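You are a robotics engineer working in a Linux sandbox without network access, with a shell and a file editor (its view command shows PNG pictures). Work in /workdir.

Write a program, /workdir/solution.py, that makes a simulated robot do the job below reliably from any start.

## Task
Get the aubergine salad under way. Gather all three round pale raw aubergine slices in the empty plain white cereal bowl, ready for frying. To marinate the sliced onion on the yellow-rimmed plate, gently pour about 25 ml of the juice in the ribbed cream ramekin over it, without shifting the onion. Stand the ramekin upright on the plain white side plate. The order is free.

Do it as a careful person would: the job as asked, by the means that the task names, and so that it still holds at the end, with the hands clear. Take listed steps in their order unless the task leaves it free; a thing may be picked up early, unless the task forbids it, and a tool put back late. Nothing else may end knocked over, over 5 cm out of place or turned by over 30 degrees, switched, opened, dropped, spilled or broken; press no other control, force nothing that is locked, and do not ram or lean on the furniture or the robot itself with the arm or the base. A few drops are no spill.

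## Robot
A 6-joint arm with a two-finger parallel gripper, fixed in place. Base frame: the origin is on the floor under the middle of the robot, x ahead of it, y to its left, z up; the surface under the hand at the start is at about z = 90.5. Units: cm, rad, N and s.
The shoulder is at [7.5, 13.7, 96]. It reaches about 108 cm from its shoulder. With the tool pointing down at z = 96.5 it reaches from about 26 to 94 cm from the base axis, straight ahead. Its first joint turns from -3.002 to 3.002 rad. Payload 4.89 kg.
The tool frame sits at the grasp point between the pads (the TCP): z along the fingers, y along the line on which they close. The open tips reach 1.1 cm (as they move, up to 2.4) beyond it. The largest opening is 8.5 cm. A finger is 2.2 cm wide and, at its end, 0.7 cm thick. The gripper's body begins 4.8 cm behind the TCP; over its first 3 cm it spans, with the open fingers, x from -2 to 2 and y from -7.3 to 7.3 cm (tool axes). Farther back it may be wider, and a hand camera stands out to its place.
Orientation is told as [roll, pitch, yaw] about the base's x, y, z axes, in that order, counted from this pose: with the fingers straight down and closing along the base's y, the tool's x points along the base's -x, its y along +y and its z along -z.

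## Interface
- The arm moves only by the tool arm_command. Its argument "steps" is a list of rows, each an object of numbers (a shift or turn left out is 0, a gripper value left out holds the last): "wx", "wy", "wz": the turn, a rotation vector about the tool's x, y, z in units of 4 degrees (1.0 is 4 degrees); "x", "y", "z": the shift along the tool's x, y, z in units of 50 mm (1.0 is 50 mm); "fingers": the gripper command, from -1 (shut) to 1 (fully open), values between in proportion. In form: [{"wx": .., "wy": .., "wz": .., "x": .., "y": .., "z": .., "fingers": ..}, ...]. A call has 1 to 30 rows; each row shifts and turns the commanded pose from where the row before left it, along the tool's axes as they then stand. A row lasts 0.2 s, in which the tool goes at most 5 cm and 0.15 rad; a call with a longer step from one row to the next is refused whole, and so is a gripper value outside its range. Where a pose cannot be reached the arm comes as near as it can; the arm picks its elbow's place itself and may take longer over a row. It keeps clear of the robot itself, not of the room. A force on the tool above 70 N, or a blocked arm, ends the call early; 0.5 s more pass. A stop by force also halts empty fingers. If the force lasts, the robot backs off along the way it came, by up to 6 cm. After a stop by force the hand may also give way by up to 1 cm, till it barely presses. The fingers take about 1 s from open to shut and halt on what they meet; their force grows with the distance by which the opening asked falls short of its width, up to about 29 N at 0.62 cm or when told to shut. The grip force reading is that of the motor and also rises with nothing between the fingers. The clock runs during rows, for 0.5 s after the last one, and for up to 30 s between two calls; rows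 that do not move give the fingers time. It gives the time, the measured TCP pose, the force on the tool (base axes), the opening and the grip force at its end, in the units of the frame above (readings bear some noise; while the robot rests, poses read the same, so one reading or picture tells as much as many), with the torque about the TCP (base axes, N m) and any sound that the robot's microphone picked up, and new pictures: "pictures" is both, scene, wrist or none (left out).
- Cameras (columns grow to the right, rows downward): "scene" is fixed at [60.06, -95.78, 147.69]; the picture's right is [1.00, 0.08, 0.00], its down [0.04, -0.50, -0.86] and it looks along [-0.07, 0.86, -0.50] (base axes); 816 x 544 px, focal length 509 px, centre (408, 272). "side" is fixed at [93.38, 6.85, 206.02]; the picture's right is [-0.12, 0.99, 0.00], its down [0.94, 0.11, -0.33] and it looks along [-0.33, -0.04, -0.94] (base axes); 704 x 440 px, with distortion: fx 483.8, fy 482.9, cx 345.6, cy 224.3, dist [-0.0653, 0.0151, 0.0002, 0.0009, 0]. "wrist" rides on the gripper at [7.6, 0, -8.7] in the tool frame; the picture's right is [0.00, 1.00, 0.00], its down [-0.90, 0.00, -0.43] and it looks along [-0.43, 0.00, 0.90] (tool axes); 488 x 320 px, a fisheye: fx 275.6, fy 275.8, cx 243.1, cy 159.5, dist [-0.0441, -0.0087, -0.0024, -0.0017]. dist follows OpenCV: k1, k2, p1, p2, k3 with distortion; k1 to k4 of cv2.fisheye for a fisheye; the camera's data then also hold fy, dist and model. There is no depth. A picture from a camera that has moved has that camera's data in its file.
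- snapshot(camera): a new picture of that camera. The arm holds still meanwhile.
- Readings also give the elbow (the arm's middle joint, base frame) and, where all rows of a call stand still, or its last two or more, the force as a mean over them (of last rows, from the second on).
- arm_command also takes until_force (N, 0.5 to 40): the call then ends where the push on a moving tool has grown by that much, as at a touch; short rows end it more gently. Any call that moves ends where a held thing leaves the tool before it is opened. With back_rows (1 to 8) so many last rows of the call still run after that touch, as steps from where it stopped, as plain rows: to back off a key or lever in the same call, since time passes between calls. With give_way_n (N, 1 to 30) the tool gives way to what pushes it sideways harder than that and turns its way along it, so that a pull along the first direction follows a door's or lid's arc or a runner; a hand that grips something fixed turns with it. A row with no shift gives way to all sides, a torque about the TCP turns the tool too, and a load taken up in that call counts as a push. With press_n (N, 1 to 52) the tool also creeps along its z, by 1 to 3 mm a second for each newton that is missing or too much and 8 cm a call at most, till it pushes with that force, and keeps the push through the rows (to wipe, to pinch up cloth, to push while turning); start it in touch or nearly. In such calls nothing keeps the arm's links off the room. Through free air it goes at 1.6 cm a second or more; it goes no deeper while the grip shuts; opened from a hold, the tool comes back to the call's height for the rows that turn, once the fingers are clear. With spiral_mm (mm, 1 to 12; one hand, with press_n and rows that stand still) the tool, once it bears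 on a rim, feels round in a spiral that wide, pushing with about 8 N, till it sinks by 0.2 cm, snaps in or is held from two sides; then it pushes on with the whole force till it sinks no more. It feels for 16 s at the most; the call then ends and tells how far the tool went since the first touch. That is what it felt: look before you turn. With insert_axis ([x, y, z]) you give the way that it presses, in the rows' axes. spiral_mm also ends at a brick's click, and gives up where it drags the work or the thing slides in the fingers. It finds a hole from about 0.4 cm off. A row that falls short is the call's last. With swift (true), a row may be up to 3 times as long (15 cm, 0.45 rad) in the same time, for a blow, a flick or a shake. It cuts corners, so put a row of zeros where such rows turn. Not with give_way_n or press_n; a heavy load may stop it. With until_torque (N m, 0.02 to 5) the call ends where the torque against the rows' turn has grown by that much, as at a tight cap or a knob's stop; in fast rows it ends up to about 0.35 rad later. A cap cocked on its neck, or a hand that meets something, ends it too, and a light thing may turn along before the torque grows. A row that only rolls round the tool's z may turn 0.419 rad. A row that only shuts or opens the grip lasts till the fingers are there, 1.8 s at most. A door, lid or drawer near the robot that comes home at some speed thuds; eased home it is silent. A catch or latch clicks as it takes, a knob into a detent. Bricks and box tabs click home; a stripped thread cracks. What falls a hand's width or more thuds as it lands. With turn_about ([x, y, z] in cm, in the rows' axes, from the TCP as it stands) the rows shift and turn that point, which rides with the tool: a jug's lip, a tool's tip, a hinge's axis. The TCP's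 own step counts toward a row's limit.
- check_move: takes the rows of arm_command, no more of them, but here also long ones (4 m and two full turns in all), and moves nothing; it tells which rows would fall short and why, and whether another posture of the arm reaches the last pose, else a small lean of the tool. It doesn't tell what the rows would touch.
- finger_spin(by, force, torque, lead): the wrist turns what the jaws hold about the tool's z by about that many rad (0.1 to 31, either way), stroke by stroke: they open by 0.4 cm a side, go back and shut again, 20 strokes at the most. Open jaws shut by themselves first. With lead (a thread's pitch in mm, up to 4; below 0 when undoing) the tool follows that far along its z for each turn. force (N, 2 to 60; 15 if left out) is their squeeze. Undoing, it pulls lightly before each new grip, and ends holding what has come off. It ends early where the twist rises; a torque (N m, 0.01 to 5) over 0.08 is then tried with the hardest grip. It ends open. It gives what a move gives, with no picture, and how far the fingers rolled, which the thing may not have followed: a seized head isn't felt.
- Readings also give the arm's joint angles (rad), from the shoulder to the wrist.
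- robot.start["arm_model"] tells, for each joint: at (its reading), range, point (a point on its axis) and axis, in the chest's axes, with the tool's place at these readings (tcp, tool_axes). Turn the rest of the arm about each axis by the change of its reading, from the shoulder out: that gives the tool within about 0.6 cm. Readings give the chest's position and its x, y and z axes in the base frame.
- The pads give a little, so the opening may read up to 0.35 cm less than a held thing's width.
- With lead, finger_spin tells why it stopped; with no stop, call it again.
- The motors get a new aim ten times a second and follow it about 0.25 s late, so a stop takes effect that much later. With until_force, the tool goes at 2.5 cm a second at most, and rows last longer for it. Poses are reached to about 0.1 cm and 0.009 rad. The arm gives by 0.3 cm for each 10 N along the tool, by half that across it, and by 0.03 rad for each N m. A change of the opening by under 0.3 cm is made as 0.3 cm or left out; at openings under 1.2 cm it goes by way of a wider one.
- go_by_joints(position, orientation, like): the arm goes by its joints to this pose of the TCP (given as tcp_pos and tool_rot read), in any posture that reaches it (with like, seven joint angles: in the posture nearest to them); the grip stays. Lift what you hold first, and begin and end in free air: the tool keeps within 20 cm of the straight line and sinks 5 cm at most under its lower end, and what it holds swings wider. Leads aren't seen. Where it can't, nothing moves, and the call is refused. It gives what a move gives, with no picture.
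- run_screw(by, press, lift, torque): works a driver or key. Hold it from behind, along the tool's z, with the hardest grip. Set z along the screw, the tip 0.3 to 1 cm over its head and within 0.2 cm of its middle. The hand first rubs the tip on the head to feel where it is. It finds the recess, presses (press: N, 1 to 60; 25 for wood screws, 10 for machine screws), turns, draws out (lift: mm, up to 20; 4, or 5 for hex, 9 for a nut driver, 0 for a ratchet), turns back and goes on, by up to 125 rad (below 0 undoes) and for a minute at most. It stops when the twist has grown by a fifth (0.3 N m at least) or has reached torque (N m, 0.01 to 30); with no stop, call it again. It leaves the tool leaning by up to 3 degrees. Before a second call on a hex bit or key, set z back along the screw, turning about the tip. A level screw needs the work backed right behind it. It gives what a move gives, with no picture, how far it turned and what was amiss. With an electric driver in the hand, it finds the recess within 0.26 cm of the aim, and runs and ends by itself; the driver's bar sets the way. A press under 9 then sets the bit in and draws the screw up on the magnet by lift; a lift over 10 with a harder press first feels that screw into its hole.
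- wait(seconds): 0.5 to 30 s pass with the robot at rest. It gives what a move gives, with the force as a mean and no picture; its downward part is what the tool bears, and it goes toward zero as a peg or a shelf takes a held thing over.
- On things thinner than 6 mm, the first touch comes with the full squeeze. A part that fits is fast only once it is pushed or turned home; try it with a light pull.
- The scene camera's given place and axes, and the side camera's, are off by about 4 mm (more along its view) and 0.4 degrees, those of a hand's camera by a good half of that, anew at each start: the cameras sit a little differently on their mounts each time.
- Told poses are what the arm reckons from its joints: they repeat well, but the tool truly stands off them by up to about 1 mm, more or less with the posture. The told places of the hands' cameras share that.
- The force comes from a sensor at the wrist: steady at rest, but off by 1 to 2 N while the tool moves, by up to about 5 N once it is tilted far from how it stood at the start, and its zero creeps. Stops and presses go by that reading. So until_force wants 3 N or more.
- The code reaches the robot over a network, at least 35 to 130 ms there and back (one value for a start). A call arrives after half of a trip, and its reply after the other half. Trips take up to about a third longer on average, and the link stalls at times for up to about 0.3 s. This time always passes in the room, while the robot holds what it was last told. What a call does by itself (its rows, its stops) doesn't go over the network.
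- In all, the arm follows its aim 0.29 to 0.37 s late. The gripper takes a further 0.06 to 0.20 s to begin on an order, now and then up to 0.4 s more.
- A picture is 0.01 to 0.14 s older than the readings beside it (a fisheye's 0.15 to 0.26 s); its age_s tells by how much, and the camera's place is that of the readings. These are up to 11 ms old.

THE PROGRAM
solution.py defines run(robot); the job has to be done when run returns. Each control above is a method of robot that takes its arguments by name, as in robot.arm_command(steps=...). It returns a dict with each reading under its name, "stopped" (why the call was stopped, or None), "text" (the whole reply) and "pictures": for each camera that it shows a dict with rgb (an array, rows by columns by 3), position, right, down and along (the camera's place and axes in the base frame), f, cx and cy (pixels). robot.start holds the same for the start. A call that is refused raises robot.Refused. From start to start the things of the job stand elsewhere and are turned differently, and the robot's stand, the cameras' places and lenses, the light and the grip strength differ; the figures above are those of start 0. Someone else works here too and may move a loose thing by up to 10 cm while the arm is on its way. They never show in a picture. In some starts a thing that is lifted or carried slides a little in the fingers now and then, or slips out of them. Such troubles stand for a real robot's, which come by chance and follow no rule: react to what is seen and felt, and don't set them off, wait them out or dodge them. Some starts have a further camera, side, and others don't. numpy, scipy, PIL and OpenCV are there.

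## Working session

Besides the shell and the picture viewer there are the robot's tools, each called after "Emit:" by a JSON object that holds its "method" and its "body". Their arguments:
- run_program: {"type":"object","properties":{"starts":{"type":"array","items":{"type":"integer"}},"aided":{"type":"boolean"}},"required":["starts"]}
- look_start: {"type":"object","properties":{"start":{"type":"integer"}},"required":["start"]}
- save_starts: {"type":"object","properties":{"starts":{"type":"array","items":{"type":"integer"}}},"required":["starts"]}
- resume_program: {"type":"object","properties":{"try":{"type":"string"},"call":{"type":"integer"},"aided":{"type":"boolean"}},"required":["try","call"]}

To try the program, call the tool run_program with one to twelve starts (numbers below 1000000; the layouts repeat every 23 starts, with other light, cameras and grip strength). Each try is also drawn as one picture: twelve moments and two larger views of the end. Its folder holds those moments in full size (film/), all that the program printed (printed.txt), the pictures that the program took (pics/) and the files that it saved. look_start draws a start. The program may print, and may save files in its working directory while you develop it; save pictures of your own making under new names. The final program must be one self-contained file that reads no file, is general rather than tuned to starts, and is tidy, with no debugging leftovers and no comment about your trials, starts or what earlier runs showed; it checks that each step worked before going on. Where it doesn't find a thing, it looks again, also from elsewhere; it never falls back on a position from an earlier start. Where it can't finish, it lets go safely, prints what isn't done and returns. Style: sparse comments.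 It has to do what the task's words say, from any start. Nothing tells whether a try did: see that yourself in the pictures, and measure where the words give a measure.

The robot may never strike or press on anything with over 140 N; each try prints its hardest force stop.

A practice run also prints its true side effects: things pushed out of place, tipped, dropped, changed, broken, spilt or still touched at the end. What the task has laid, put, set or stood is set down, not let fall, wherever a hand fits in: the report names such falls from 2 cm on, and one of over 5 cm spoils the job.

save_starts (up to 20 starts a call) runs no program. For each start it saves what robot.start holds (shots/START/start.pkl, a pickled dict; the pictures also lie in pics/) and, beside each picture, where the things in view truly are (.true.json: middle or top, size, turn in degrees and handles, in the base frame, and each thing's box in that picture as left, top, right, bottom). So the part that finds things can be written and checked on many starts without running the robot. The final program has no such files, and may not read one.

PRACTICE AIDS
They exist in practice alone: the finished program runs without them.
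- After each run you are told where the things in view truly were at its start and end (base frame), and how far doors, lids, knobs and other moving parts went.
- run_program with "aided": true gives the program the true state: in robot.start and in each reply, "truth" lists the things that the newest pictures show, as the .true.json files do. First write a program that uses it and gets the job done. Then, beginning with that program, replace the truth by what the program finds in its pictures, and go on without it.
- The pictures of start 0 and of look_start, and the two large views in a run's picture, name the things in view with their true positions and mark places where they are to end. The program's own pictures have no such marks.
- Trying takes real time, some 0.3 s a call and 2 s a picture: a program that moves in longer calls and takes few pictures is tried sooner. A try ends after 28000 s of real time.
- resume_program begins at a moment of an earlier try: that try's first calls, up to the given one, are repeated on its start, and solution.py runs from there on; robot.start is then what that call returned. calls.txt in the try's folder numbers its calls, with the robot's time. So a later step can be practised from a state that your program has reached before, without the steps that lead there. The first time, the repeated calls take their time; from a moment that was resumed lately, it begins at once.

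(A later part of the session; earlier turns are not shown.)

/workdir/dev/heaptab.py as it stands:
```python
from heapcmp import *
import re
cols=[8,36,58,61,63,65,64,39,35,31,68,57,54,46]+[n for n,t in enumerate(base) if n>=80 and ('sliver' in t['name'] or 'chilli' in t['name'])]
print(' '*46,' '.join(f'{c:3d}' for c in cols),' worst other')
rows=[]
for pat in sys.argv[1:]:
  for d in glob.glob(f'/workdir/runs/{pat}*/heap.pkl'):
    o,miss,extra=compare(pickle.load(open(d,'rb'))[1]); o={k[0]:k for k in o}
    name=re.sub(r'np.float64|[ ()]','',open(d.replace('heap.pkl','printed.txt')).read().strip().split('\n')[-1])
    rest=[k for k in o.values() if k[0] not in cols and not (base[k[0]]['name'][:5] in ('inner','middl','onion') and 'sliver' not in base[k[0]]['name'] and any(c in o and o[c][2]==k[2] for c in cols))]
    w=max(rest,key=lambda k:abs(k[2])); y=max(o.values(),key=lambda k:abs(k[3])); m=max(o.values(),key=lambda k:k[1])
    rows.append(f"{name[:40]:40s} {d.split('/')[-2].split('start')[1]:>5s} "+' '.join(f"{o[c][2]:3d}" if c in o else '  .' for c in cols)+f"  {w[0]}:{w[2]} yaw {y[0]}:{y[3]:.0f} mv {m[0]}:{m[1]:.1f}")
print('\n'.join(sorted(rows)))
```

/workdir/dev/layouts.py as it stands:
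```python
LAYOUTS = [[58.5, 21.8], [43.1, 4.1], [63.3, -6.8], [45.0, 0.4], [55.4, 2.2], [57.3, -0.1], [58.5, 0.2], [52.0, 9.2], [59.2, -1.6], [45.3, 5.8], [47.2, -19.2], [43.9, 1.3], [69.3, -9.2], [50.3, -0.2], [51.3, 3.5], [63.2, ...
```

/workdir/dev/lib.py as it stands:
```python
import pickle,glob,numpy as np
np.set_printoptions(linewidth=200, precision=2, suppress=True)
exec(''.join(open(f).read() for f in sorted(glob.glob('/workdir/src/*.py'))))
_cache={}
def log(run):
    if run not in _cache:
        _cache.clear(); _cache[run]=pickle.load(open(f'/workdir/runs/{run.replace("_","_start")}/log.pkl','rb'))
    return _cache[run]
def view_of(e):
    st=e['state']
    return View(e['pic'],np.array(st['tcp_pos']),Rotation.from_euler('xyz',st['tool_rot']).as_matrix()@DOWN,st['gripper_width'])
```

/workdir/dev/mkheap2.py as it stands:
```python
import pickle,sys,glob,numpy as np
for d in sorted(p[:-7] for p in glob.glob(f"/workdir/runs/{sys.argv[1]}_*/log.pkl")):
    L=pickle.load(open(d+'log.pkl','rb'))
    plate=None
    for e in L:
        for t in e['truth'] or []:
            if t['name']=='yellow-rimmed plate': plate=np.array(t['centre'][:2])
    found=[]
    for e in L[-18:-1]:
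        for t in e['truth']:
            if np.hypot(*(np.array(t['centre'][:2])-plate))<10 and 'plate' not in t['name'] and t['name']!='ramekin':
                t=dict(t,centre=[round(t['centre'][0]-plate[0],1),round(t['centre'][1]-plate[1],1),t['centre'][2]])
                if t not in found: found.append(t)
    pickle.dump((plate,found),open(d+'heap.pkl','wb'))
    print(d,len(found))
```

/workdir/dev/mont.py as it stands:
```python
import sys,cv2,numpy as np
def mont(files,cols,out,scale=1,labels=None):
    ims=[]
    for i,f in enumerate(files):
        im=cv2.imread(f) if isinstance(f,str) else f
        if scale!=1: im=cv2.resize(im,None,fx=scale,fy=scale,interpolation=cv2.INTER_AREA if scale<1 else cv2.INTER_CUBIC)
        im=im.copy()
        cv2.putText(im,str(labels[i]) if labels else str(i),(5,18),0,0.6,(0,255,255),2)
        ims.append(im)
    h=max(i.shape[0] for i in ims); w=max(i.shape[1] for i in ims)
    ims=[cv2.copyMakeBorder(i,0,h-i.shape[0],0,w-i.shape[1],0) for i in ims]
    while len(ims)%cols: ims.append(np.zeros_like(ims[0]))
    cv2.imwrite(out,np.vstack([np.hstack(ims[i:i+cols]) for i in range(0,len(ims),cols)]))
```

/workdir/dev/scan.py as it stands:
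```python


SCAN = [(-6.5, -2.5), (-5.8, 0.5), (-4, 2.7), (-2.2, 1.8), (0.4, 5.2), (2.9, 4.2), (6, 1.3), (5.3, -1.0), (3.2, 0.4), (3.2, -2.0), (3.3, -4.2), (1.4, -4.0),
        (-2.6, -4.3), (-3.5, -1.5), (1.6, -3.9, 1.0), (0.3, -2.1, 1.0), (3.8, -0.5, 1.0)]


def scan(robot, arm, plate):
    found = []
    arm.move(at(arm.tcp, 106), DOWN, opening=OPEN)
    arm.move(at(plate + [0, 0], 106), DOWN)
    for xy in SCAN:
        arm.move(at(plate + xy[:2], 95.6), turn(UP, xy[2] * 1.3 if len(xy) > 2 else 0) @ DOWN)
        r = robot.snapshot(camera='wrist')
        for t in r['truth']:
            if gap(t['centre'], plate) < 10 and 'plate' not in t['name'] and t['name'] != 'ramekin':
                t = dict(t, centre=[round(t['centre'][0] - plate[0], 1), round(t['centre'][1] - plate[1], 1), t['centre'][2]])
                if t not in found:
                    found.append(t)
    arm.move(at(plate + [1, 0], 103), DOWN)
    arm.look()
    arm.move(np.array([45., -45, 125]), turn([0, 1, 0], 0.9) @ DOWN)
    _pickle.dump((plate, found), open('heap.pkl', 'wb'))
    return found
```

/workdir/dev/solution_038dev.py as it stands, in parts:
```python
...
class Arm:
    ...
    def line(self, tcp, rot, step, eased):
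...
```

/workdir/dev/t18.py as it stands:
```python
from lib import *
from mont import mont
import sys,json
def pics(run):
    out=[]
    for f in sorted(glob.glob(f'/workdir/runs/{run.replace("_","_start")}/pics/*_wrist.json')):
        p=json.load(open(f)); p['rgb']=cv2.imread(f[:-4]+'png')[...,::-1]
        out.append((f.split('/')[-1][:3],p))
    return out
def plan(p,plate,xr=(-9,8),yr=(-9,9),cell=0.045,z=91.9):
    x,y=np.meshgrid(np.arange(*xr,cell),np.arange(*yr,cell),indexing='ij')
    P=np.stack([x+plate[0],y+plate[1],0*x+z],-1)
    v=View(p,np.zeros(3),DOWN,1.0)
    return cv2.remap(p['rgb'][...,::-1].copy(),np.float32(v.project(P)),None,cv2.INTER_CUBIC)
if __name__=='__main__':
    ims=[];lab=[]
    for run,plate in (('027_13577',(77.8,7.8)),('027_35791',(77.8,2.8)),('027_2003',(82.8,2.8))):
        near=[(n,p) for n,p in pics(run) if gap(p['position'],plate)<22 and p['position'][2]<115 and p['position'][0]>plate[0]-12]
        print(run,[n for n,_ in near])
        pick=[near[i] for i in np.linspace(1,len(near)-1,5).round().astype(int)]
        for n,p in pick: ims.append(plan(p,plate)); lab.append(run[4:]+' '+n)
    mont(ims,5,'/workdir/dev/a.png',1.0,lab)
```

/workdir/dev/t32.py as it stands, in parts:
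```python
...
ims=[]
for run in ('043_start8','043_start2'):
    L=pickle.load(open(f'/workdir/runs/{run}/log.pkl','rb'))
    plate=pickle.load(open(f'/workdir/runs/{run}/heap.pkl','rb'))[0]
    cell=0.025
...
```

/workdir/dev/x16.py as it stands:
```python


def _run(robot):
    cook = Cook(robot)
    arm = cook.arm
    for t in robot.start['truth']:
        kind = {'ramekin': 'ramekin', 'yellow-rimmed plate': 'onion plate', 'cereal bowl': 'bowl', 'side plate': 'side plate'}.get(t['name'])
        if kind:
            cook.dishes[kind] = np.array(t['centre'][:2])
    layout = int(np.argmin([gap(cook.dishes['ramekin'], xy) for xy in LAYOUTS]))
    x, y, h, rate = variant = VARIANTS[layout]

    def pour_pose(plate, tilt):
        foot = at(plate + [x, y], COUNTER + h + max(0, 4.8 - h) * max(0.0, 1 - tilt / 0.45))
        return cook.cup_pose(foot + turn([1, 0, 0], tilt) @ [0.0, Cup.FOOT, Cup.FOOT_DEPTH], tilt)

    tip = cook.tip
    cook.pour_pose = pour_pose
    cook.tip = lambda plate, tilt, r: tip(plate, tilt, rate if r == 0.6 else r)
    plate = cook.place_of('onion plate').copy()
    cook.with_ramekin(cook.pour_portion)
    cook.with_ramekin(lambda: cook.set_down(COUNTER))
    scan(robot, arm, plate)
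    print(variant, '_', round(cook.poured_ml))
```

Emit:
{"method": "run_program", "body": {"starts": [0,1,2,3,4,5,6,7,8,9,10,11], "aided": true}}

```text
start 0: the program ran to its end; ended at 104 s after 78 calls; force stops 0; side effects: none; picture: runs/049_start0/film.png
truly, at the start (base frame, cm): raw aubergine slice middle [46.2, 21.0, 90.8], turned 56.0 degrees; cereal bowl middle [52.8, 42.7, 93.9], turned -66.0 degrees; raw aubergine slice middle [64.9, 11.7, 90.8], turned -143.0 degrees; raw aubergine slice middle [46.7, 6.7, 90.8], turned -112.0 degrees; ramekin middle [58.5, 21.8, 92.8], turned 179.0 degrees; yellow-rimmed plate middle [82.8, 2.8, 91.8], turned -90.0 degrees; side plate middle [54.1, -40.0, 91.5], turned 138.0 degrees
truly, at the end (base frame, cm): raw aubergine slice middle [46.2, 21.0, 90.8], turned 56.0 degrees; cereal bowl middle [52.8, 42.7, 93.9], turned -66.0 degrees; raw aubergine slice middle [64.9, 11.7, 90.8], turned -143.0 degrees; raw aubergine slice middle [46.7, 6.7, 90.8], turned -112.0 degrees; ramekin middle [58.5, 21.8, 92.8], turned 179.0 degrees; yellow-rimmed plate middle [82.8, 2.8, 91.8], turned -90.0 degrees; side plate middle [54.1, -40.0, 91.5], turned 138.0 degrees
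(0.7, -3.7, 5.3, 1.0) _ 24

start 1: the program ran to its end; ended at 133 s after 98 calls; force stops 0; side effects: none; picture: runs/049_start1/film.png
truly, at the start (base frame, cm): raw aubergine slice middle [54.2, 20.2, 90.8], turned -61.0 degrees; cereal bowl middle [62.0, 41.8, 93.9], turned -75.0 degrees; raw aubergine slice middle [43.9, 29.5, 90.8], turned 87.0 degrees; raw aubergine slice middle [39.6, 15.6, 90.8], turned 34.0 degrees; ramekin middle [43.1, 4.1, 92.8], turned 27.0 degrees; yellow-rimmed plate middle [77.8, 2.8, 91.8], turned -90.0 degrees; side plate middle [49.7, -24.1, 91.5], turned 100.0 degrees; onion sliver middle [72.0, 3.0, 91.7], turned 69.0 degrees; inner onion layer middle [72.5, 0.1, 92.0], turned -48.0 degrees; middle onion layer middle [72.7, 0.1, 91.9], turned -48.0 degrees; outer onion layer middle [72.0, 1.7, 91.5], turned -35.0 degrees; outer onion layer middle [73.1, 3.9, 92.0], turned 100.0 degrees; outer onion layer middle [73.0, 0.2, 91.9], turned -48.0 degrees; outer onion layer middle [73.6, -2.0, 91.5], turned 126.0 degrees; red onion piece middle [74.3, 5.5, 92.1], turned -123.0 degrees; onion heart middle [75.9, 2.5, 92.8], turned -64.0 degrees
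truly, at the end (base frame, cm): raw aubergine slice middle [54.2, 20.2, 90.8], turned -61.0 degrees; cereal bowl middle [62.0, 41.8, 93.9], turned -75.0 degrees; raw aubergine slice middle [43.9, 29.5, 90.8], turned 87.0 degrees; raw aubergine slice middle [39.6, 15.6, 90.8], turned 34.0 degrees; ramekin middle [43.0, 4.0, 92.8], turned 21.0 degrees; yellow-rimmed plate middle [77.8, 2.8, 91.8], turned -90.0 degrees; side plate middle [49.7, -24.1, 91.5], turned 100.0 degrees
The ramekin slid in the fingers; taking it anew.
(0.3, -4.6, 4.5, 0.6) _ 27

start 2: the program ran to its end; ended at 159 s after 115 calls; force stops 0; side effects: none; picture: runs/049_start2/film.png
truly, at the start (base frame, cm): raw aubergine slice middle [47.7, 7.6, 90.8], turned 119.0 degrees; cereal bowl middle [48.1, 57.0, 93.9], turned 175.0 degrees; raw aubergine slice middle [55.8, 11.5, 90.8], turned -129.0 degrees; raw aubergine slice middle [44.9, 32.0, 90.8], turned -30.0 degrees; ramekin middle [63.3, -6.8, 92.8], turned -105.0 degrees; yellow-rimmed plate middle [82.8, 2.8, 91.8], turned -90.0 degrees; side plate middle [53.8, -28.6, 91.5], turned 113.0 degrees; inner onion layer middle [77.5, 0.1, 92.0], turned -48.0 degrees; outer onion layer middle [78.1, 3.9, 92.0], turned 100.0 degrees; outer onion layer middle [77.0, 1.7, 91.5], turned -35.0 degrees; middle onion layer middle [77.7, 0.1, 91.9], turned -48.0 degrees; outer onion layer middle [78.0, 0.2, 91.9], turned -48.0 degrees; outer onion layer middle [78.6, -2.0, 91.5], turned 126.0 degrees; red onion piece middle [79.3, 5.5, 92.1], turned -123.0 degrees; inner onion layer middle [79.9, 6.8, 92.1], turned -47.0 degrees; outer onion layer middle [80.4, -0.7, 92.1], turned 41.0 degrees
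truly, at the end (base frame, cm): raw aubergine slice middle [47.7, 7.6, 90.8], turned 119.0 degrees; cereal bowl middle [48.1, 57.0, 93.9], turned 175.0 degrees; raw aubergine slice middle [55.8, 11.5, 90.8], turned -129.0 degrees; raw aubergine slice middle [44.9, 32.0, 90.8], turned -30.0 degrees; ramekin middle [63.5, -6.9, 92.8], turned -102.0 degrees; yellow-rimmed plate middle [82.8, 2.8, 91.8], turned -90.0 degrees; side plate middle [53.8, -28.6, 91.5], turned 113.0 degrees
The ramekin slid in the fingers; taking it anew.
(0.7, -3.7, 5.3, 1.0) _ 29

start 3: the program ran to its end; ended at 107 s after 77 calls; force stops 0; side effects: none; picture: runs/049_start3/film.png
truly, at the start (base frame, cm): raw aubergine slice middle [39.6, 28.0, 90.8], turned 49.0 degrees; cereal bowl middle [57.9, 41.4, 93.9], turned -72.0 degrees; raw aubergine slice middle [58.1, 4.4, 90.8], turned 160.0 degrees; raw aubergine slice middle [42.8, 16.9, 90.8], turned 163.0 degrees; ramekin middle [45.0, 0.4, 92.8], turned 151.0 degrees; yellow-rimmed plate middle [77.8, 2.8, 91.8], turned -90.0 degrees; side plate middle [49.2, -35.6, 91.5], turned 8.0 degrees
truly, at the end (base frame, cm): raw aubergine slice middle [39.6, 28.0, 90.8], turned 49.0 degrees; cereal bowl middle [57.9, 41.4, 93.9], turned -72.0 degrees; raw aubergine slice middle [58.1, 4.4, 90.8], turned 160.0 degrees; raw aubergine slice middle [42.8, 16.9, 90.8], turned 163.0 degrees; ramekin middle [45.0, 0.3, 92.8], turned 155.0 degrees; yellow-rimmed plate middle [77.8, 2.8, 91.8], turned -90.0 degrees; side plate middle [49.2, -35.6, 91.5], turned 8.0 degrees
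(0.3, -4.6, 4.5, 0.6) _ 25

start 4: the program ran to its end; ended at 106 s after 78 calls; force stops 0; side effects: none; picture: runs/049_start4/film.png
truly, at the start (base frame, cm): raw aubergine slice middle [60.6, 12.9, 90.8], turned -79.0 degrees; cereal bowl middle [58.7, 35.8, 93.9], turned 4.0 degrees; raw aubergine slice middle [44.4, 6.0, 90.8], turned 2.0 degrees; raw aubergine slice middle [62.5, 21.8, 90.8], turned 124.0 degrees; ramekin middle [55.4, 2.2, 92.8], turned -38.0 degrees; yellow-rimmed plate middle [82.8, 2.8, 91.8], turned -90.0 degrees; side plate middle [49.8, -33.0, 91.5], turned -94.0 degrees; teaspoon middle [80.0, -26.5, 91.2], turned 3.0 degrees; tongs middle [83.7, -32.6, 92.0], turned -2.0 degrees
truly, at the end (base frame, cm): raw aubergine slice middle [60.6, 12.9, 90.8], turned -79.0 degrees; cereal bowl middle [58.7, 35.8, 93.9], turned 4.0 degrees; raw aubergine slice middle [44.4, 6.0, 90.8], turned 2.0 degrees; raw aubergine slice middle [62.5, 21.8, 90.8], turned 124.0 degrees; ramekin middle [55.6, 2.2, 92.8], turned -26.0 degrees; yellow-rimmed plate middle [82.8, 2.8, 91.8], turned -90.0 degrees; side plate middle [49.8, -33.0, 91.5], turned -94.0 degrees
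(0.7, -3.7, 5.3, 1.0) _ 26

start 5: the program ran to its end; ended at 105 s after 78 calls; force stops 0; side effects: none; picture: runs/049_start5/film.png
truly, at the start (base frame, cm): raw aubergine slice middle [62.9, 24.1, 90.8], turned -105.0 degrees; cereal bowl middle [55.7, 46.8, 93.9], turned -86.0 degrees; raw aubergine slice middle [51.5, 28.6, 90.8], turned 65.0 degrees; raw aubergine slice middle [51.3, 13.1, 90.8], turned -41.0 degrees; ramekin middle [57.3, -0.1, 92.8], turned 116.0 degrees; yellow-rimmed plate middle [82.8, 2.8, 91.8], turned -90.0 degrees; side plate middle [52.8, -36.8, 91.5], turned -74.0 degrees
truly, at the end (base frame, cm): raw aubergine slice middle [62.9, 24.1, 90.8], turned -105.0 degrees; cereal bowl middle [55.7, 46.8, 93.9], turned -86.0 degrees; raw aubergine slice middle [51.5, 28.6, 90.8], turned 65.0 degrees; raw aubergine slice middle [51.3, 13.1, 90.8], turned -41.0 degrees; ramekin middle [57.3, -0.1, 92.8], turned 113.0 degrees; yellow-rimmed plate middle [82.8, 2.8, 91.8], turned -90.0 degrees; side plate middle [52.8, -36.8, 91.5], turned -74.0 degrees
(0.3, -4.6, 4.5, 0.6) _ 24

start 6: the program ran to its end; ended at 131 s after 99 calls; force stops 0; side effects: chilli slice tipped; onion sliver tipped; picture: runs/049_start6/film.png
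truly, at the start (base frame, cm): raw aubergine slice middle [60.1, 22.4, 90.8], turned 72.0 degrees; cereal bowl middle [52.6, 43.8, 93.9], turned 160.0 degrees; raw aubergine slice middle [67.4, 23.3, 90.8], turned -2.0 degrees; raw aubergine slice middle [45.5, 23.0, 90.8], turned -70.0 degrees; ramekin middle [58.5, 0.2, 92.8], turned 2.0 degrees; yellow-rimmed plate middle [82.8, -2.2, 91.8], turned -90.0 degrees; side plate middle [55.7, -20.6, 91.5], turned -88.0 degrees; outer onion layer middle [78.1, -1.1, 92.0], turned 100.0 degrees; outer onion layer middle [77.0, -3.3, 91.5], turned -35.0 degrees; middle onion layer middle [77.7, -4.9, 91.9], turned -48.0 degrees; outer onion layer middle [78.0, -4.8, 91.9], turned -48.0 degrees; red onion piece middle [79.3, 0.5, 92.1], turned -123.0 degrees; inner onion layer middle [79.9, 1.7, 92.1], turned -48.0 degrees; middle onion layer middle [80.0, 1.8, 92.1], turned -47.0 degrees; outer onion layer middle [80.2, 1.9, 92.2], turned -47.0 degrees; inner onion layer middle [81.2, -2.5, 92.8], turned -64.0 degrees
truly, at the end (base frame, cm): raw aubergine slice middle [60.1, 22.4, 90.8], turned 72.0 degrees; cereal bowl middle [52.6, 43.8, 93.9], turned 160.0 degrees; raw aubergine slice middle [67.4, 23.3, 90.8], turned -2.0 degrees; raw aubergine slice middle [45.5, 23.0, 90.8], turned -70.0 degrees; ramekin middle [58.4, -0.1, 92.8], turned 1.0 degrees; yellow-rimmed plate middle [82.8, -2.2, 91.8], turned -90.0 degrees; side plate middle [55.7, -20.6, 91.5], turned -88.0 degrees
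The ramekin slid in the fingers; taking it anew.
(0.7, -3.7, 5.3, 1.0) _ 27

start 7: the program ran to its end; ended at 104 s after 78 calls; force stops 0; side effects: none; picture: runs/049_start7/film.png
truly, at the start (base frame, cm): raw aubergine slice middle [60.6, 24.3, 90.8], turned -64.0 degrees; cereal bowl middle [58.3, 46.6, 93.9], turned 172.0 degrees; raw aubergine slice middle [45.0, 25.1, 90.8], turned -100.0 degrees; raw aubergine slice middle [48.3, 33.5, 90.8], turned -95.0 degrees; ramekin middle [52.0, 9.2, 92.8], turned -151.0 degrees; yellow-rimmed plate middle [77.8, 7.8, 91.8], turned -90.0 degrees; side plate middle [51.5, -35.3, 91.5], turned 165.0 degrees
truly, at the end (base frame, cm): raw aubergine slice middle [60.6, 24.3, 90.8], turned -64.0 degrees; cereal bowl middle [58.3, 46.6, 93.9], turned 172.0 degrees; raw aubergine slice middle [45.0, 25.1, 90.8], turned -100.0 degrees; raw aubergine slice middle [48.3, 33.5, 90.8], turned -95.0 degrees; ramekin middle [52.0, 9.0, 92.8], turned -155.0 degrees; yellow-rimmed plate middle [77.8, 7.8, 91.8], turned -90.0 degrees; side plate middle [51.5, -35.3, 91.5], turned 165.0 degrees
(0.3, -4.6, 4.5, 0.6) _ 26

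start 8: the program ran to its end; ended at 104 s after 78 calls; force stops 0; side effects: none; picture: runs/049_start8/film.png
truly, at the start (base frame, cm): raw aubergine slice middle [49.2, 35.3, 90.8], turned 42.0 degrees; cereal bowl middle [65.9, 43.9, 93.9], turned 47.0 degrees; raw aubergine slice middle [46.1, 0.0, 90.8], turned 142.0 degrees; raw aubergine slice middle [48.3, 11.2, 90.8], turned 17.0 degrees; ramekin middle [59.2, -1.6, 92.8], turned -122.0 degrees; yellow-rimmed plate middle [82.8, 2.8, 91.8], turned -90.0 degrees; side plate middle [56.9, -38.0, 91.5], turned 167.0 degrees
truly, at the end (base frame, cm): raw aubergine slice middle [49.2, 35.3, 90.8], turned 42.0 degrees; cereal bowl middle [65.9, 43.9, 93.9], turned 47.0 degrees; raw aubergine slice middle [46.1, 0.0, 90.8], turned 142.0 degrees; raw aubergine slice middle [48.3, 11.2, 90.8], turned 17.0 degrees; ramekin middle [59.3, -1.6, 92.8], turned -121.0 degrees; yellow-rimmed plate middle [82.8, 2.8, 91.8], turned -90.0 degrees; side plate middle [56.9, -38.0, 91.5], turned 167.0 degrees
(0.7, -3.7, 5.3, 1.0) _ 24

start 9: the program ran to its end; ended at 109 s after 78 calls; force stops 0; side effects: none; picture: runs/049_start9/film.png
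truly, at the start (base frame, cm): raw aubergine slice middle [40.9, 29.3, 90.8], turned 76.0 degrees; cereal bowl middle [45.2, 45.4, 93.9], turned -8.0 degrees; raw aubergine slice middle [57.3, 18.7, 90.8], turned 101.0 degrees; raw aubergine slice middle [59.7, 39.8, 90.8], turned -63.0 degrees; ramekin middle [45.3, 5.8, 92.8], turned 48.0 degrees; yellow-rimmed plate middle [77.8, 7.8, 91.8], turned -90.0 degrees; side plate middle [50.5, -27.4, 91.5], turned 84.0 degrees
truly, at the end (base frame, cm): raw aubergine slice middle [40.9, 29.3, 90.8], turned 76.0 degrees; cereal bowl middle [45.2, 45.4, 93.9], turned -8.0 degrees; raw aubergine slice middle [57.3, 18.7, 90.8], turned 101.0 degrees; raw aubergine slice middle [59.7, 39.8, 90.8], turned -63.0 degrees; ramekin middle [45.4, 5.7, 92.8], turned 51.0 degrees; yellow-rimmed plate middle [77.8, 7.8, 91.8], turned -90.0 degrees; side plate middle [50.5, -27.4, 91.5], turned 84.0 degrees
(0.3, -4.6, 4.5, 0.6) _ 24

start 10: the program ran to its end; ended at 105 s after 78 calls; force stops 0; side effects: none; picture: runs/049_start10/film.png
truly, at the start (base frame, cm): raw aubergine slice middle [54.6, 16.8, 90.8], turned 175.0 degrees; cereal bowl middle [47.1, 44.0, 93.9], turned 132.0 degrees; raw aubergine slice middle [50.2, 8.8, 90.8], turned -133.0 degrees; raw aubergine slice middle [43.8, 18.1, 90.8], turned 121.0 degrees; ramekin middle [47.2, -19.2, 92.8], turned -80.0 degrees; yellow-rimmed plate middle [77.8, -2.2, 91.8], turned -90.0 degrees; side plate middle [50.2, -38.4, 91.5], turned 167.0 degrees; outer onion layer middle [73.1, -1.1, 92.0], turned 100.0 degrees; outer onion layer middle [72.0, -3.3, 91.5], turned -35.0 degrees; outer onion layer middle [73.0, -4.8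, 91.9], turned -48.0 degrees; red onion piece middle [74.3, 0.5, 92.1], turned -123.0 degrees; onion heart middle [74.6, 1.7, 92.0], turned -48.0 degrees; inner onion layer middle [74.9, 1.8, 92.1], turned -47.0 degrees; middle onion layer middle [75.0, 1.8, 92.1], turned -47.0 degrees; outer onion layer middle [75.2, 1.9, 92.2], turned -47.0 degrees; inner onion layer middle [76.2, -2.5, 92.8], turned -64.0 degrees
truly, at the end (base frame, cm): raw aubergine slice middle [54.6, 16.8, 90.8], turned 175.0 degrees; cereal bowl middle [47.1, 44.0, 93.9], turned 132.0 degrees; raw aubergine slice middle [50.2, 8.8, 90.8], turned -133.0 degrees; raw aubergine slice middle [43.8, 18.1, 90.8], turned 121.0 degrees; ramekin middle [47.1, -19.2, 92.8], turned -79.0 degrees; yellow-rimmed plate middle [77.8, -2.2, 91.8], turned -90.0 degrees; side plate middle [50.2, -38.4, 91.5], turned 167.0 degrees
(0.7, -3.7, 5.3, 1.0) _ 24

start 11: the program ran to its end; ended at 142 s after 95 calls; force stops 0; side effects: none; picture: runs/049_start11/film.png
truly, at the start (base frame, cm): raw aubergine slice middle [60.6, 9.7, 90.8], turned -133.0 degrees; cereal bowl middle [56.4, 40.2, 93.9], turned -92.0 degrees; raw aubergine slice middle [61.4, 22.6, 90.8], turned 11.0 degrees; raw aubergine slice middle [46.3, 25.0, 90.8], turned -85.0 degrees; ramekin middle [43.9, 1.3, 92.8], turned 64.0 degrees; yellow-rimmed plate middle [77.8, 2.8, 91.8], turned -90.0 degrees; side plate middle [46.9, -24.2, 91.5], turned 129.0 degrees
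truly, at the end (base frame, cm): raw aubergine slice middle [60.6, 9.7, 90.8], turned -133.0 degrees; cereal bowl middle [56.4, 40.2, 93.9], turned -92.0 degrees; raw aubergine slice middle [61.4, 22.6, 90.8], turned 11.0 degrees; raw aubergine slice middle [46.3, 25.0, 90.8], turned -85.0 degrees; ramekin middle [43.9, 1.4, 92.8], turned 67.0 degrees; yellow-rimmed plate middle [77.8, 2.8, 91.8], turned -90.0 degrees; side plate middle [46.9, -24.2, 91.5], turned 129.0 degrees
(0.3, -4.6, 4.5, 0.6) _ 25
```

```bash
cd /workdir/dev; python3 mkheap2.py 049 >/dev/null; python3 heaptab.py 049; grep -h "poured" ../runs/049_*/trace.txt | cut -c1-100
```

```text
                                                 8  36  58  61  63  65  64  39  35  31  68  57  54  46  82  91  95  96 102  worst other
0.3,-4.6,4.5,0.6_24                          5  -5  -1  -1   1   1   9  -1   .   .   0  -1   0   1   0   0   0  -2  -1   .  19:-9 yaw 19:-3 mv 36:0.2
0.3,-4.6,4.5,0.6_24                          9 -11  -1  -1   1   1   9  -1  -2   .   0  -1   .   1   0   0   0  -2  -2   .  19:-9 yaw 19:-3 mv 36:0.2
0.3,-4.6,4.5,0.6_25                          3  -6  -1  -1  -1   2   9  -1  -7   .   0  -1   0   1   0  -1   0  -7  -2   .  19:-9 yaw 39:-4 mv 36:0.3
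0.3,-4.6,4.5,0.6_25                         11 -14   8  12   9   6   5  -2 -32  32  -2  -1   0   2  -2  -2  -7 -11  -3   .  0:-14 yaw 39:88 mv 39:5.9
0.3,-4.6,4.5,0.6_26                          7  -8  -1  -1   1   1   9  -1  -2   .   0  -1   .   1   0   0   0  -2  -1   .  19:-6 yaw 19:-2 mv 40:0.2
0.3,-4.6,4.5,0.6_27                          1 -13  20  -6   9   5  58  -6 -40   .  -6   4   0   2  -1  -1  -7  33   3   .  72:25 yaw 58:-142 mv 72:2.8
0.7,-3.7,5.3,1.0_24                          0 -10  -3  -2  -2   3   7  -1  -8   .  -1  -1   0   1  -1  -1  -7  -7  -2   .  72:25 yaw 99:143 mv 72:2.9
0.7,-3.7,5.3,1.0_24                          8  -9   0   0   1   1  10  -1  -3   .   0  -1   0   1   0   0   0  -2  -1   0  19:-6 yaw 19:-2 mv 40:0.2
0.7,-3.7,5.3,1.0_24                         10  -5  -1  -1   1   1   9  -1  -3   .   0  -1   0   1   0   0  -1  -2  -2   .  19:-9 yaw 19:-3 mv 36:0.2
0.7,-3.7,5.3,1.0_26                          4  -3   0   0   0   0  58  -1   .   .   0  -2   .   0   0   0   0  -1  -1   .  19:-5 yaw 65:-16 mv 65:0.6
0.7,-3.7,5.3,1.0_27                          6 -19  12  12  88   9  58  -6 -11   . -25   4   0   1   0  -1  55   . -10   .  24:-26 yaw 34:64 mv 34:5.4
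0.7,-3.7,5.3,1.0_29                          2 -15  -1  -1  -1   2   9  -1  -4   1   0  -1   .   1  -1  -1   3  -6  -2   .  19:-9 yaw 103:-4 mv 35:0.4
  poured 24.46088518162091 tilt 42.18945657872505 error -0.1768863027356116
  poured 27.27840029318297 tilt 40.58978495456566 error -1.6350018232329593
  poured 23.69718908050494 tilt 45.45795533073625 error -0.18913516099502461
  poured 20.749909690796123 tilt 46.23180477459187 error 1.5923405161193074
  poured 25.338741607326057 tilt 47.63184167903322 error 0.4193599978816238
  poured 21.026759784929396 tilt 42.96184370697506 error 1.6131537908258453
  poured 29.4710381468646 tilt 44.5125707257278 error -1.11533116937666
  poured 24.592889316119937 tilt 39.70448892242991 error -0.232642503245071
  poured 26.230826223108558 tilt 39.1487137098966 error -0.928020150331049
  poured 23.6913408340847 tilt 40.100813003836805 error -0.23834299906786643
  poured 27.360089372468032 tilt 38.93223828036129 error -1.3848283195286155
  poured 25.888536240053014 tilt 41.743107607305994 error -1.0224436794687892
  poured 23.919458376662234 tilt 39.775661645247474 error 0.14564407921065767
  poured 23.628540097431483 tilt 38.37693456041264 error 0.22095362436960841
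```

```bash
cd /workdir/dev; cat heapcmp.py | head -50; cat > t33.py <<'EOF'
from t18 import *
from heapcmp import base, compare
import pickle,re
run='043_start2'
L=pickle.load(open(f'/workdir/runs/{run}/log.pkl','rb'))
plate=pickle.load(open(f'/workdir/runs/{run}/heap.pkl','rb'))[0]
cell=0.016
im=plan(L[-1]['pic'],plate,(-9,9),(-9,9),cell,92.0)
for n,t in enumerate(base):
    if t['name'][:5] in ('inner','middl') or 'heart' in t['name']: continue
    c=t['centre']; p=(int((c[1]+9)/cell),int((c[0]+9)/cell))
    col=(0,0,255) if 'sliver' in t['name'] else (0,255,0) if 'chilli' in t['name'] else (255,0,0)
    cv2.circle(im,p,4,col,-1); cv2.putText(im,str(n),(p[0]+4,p[1]-3),0,0.6,(255,255,255),4); cv2.putText(im,str(n),(p[0]+4,p[1]-3),0,0.6,col,2)
cv2.line(im,(562,0),(562,1125),(0,255,255),1);cv2.line(im,(0,562),(1125,562),(0,255,255),1)
cv2.imwrite('a.png',im)
EOF
python3 t33.py
```

```text
import pickle,sys,glob,numpy as np
from scipy.optimize import linear_sum_assignment
base=pickle.load(open('/workdir/dev/heap0.pkl','rb'))[1]
def compare(found):
    C=np.array([[np.linalg.norm(np.subtract(a['centre'],b['centre']))+(0 if a['name']==b['name'] and np.allclose(a['size'],b['size'],atol=0.11) else 50) for b in found] for a in base])
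    i,j=linear_sum_assignment(np.minimum(C,6))
    out=[]
    for a,b in zip(i,j):
        if C[a,b]<6:
            A,B=base[a],found[b]
            out.append((a,C[a,b],B.get('tilt',0)-A.get('tilt',0),(B.get('yaw',0)-A.get('yaw',0)+180)%360-180,B))
    return out,[base[a] for a in range(len(base)) if a not in [o[0] for o in out]],[found[b] for b in range(len(found)) if not any(o[4] is found[b] for o in out)]
def short(t): return f"{t['name'][:12]}{[float(c) for c in t['centre']]} s{t['size']} y{t.get('yaw')} t{t.get('tilt')}"
if __name__=='__main__':
    if len(sys.argv)==1:
        for n,t in enumerate(base):
            if 'layer' not in t['name'] and 'heart' not in t['name'] or 'outer' in t['name']: print(n,short(t),t['foot_top_z'])
    for pat in sys.argv[1:]:
        for d in sorted(glob.glob(f'/workdir/runs/{pat}*/heap.pkl')):
            o,miss,extra=compare(pickle.load(open(d,'rb'))[1])
            print(d.split('/')[-2],open(d.replace('heap.pkl','printed.txt')).read().strip().split('\n')[-1][:80])
            for a,mv,dt,dy,B in o:
                if (mv>0.45 or abs(dt)>9 or abs(dy)>14) and not any(w in B['name'] for w in ('inner','middle','heart')): print(f"   {a} {short(base[a])} moved {mv:.1f} dt {dt} dy {dy:.0f}")
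            if miss: print('   unseen',[short(t) for t in miss if not any(w in t['name'] for w in ('inner','middle','heart'))])
            if extra: print('   extra',[short(t) for t in extra if not any(w in t['name'] for w in ('inner','middle','heart'))])
```

View /workdir/dev/a.png

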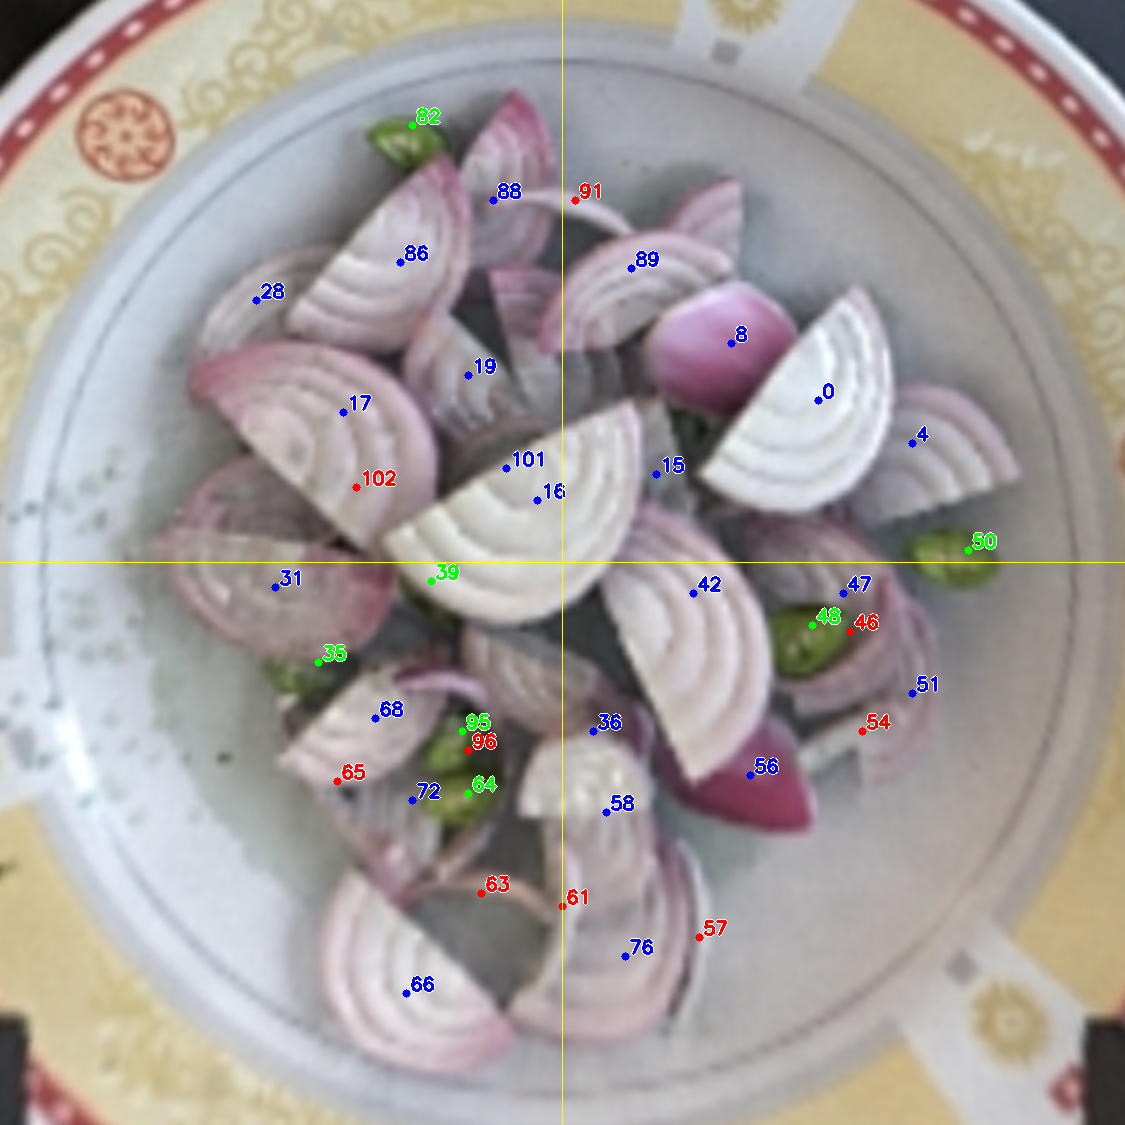

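```bash
cd /workdir; cat > dev/v.py <<'EOF'
V6 = (0.7, -3.7, 6.0, 0.3)
VARIANTS = [V6] * 12
EOF
cat src/*.py dev/hook.py dev/scan.py dev/layouts.py dev/v.py dev/x16.py > solution.py; uptime; nproc
```

```text
 00:30:36 up 18:26,  0 users,  load average: 0.09, 0.05, 0.01
2
```

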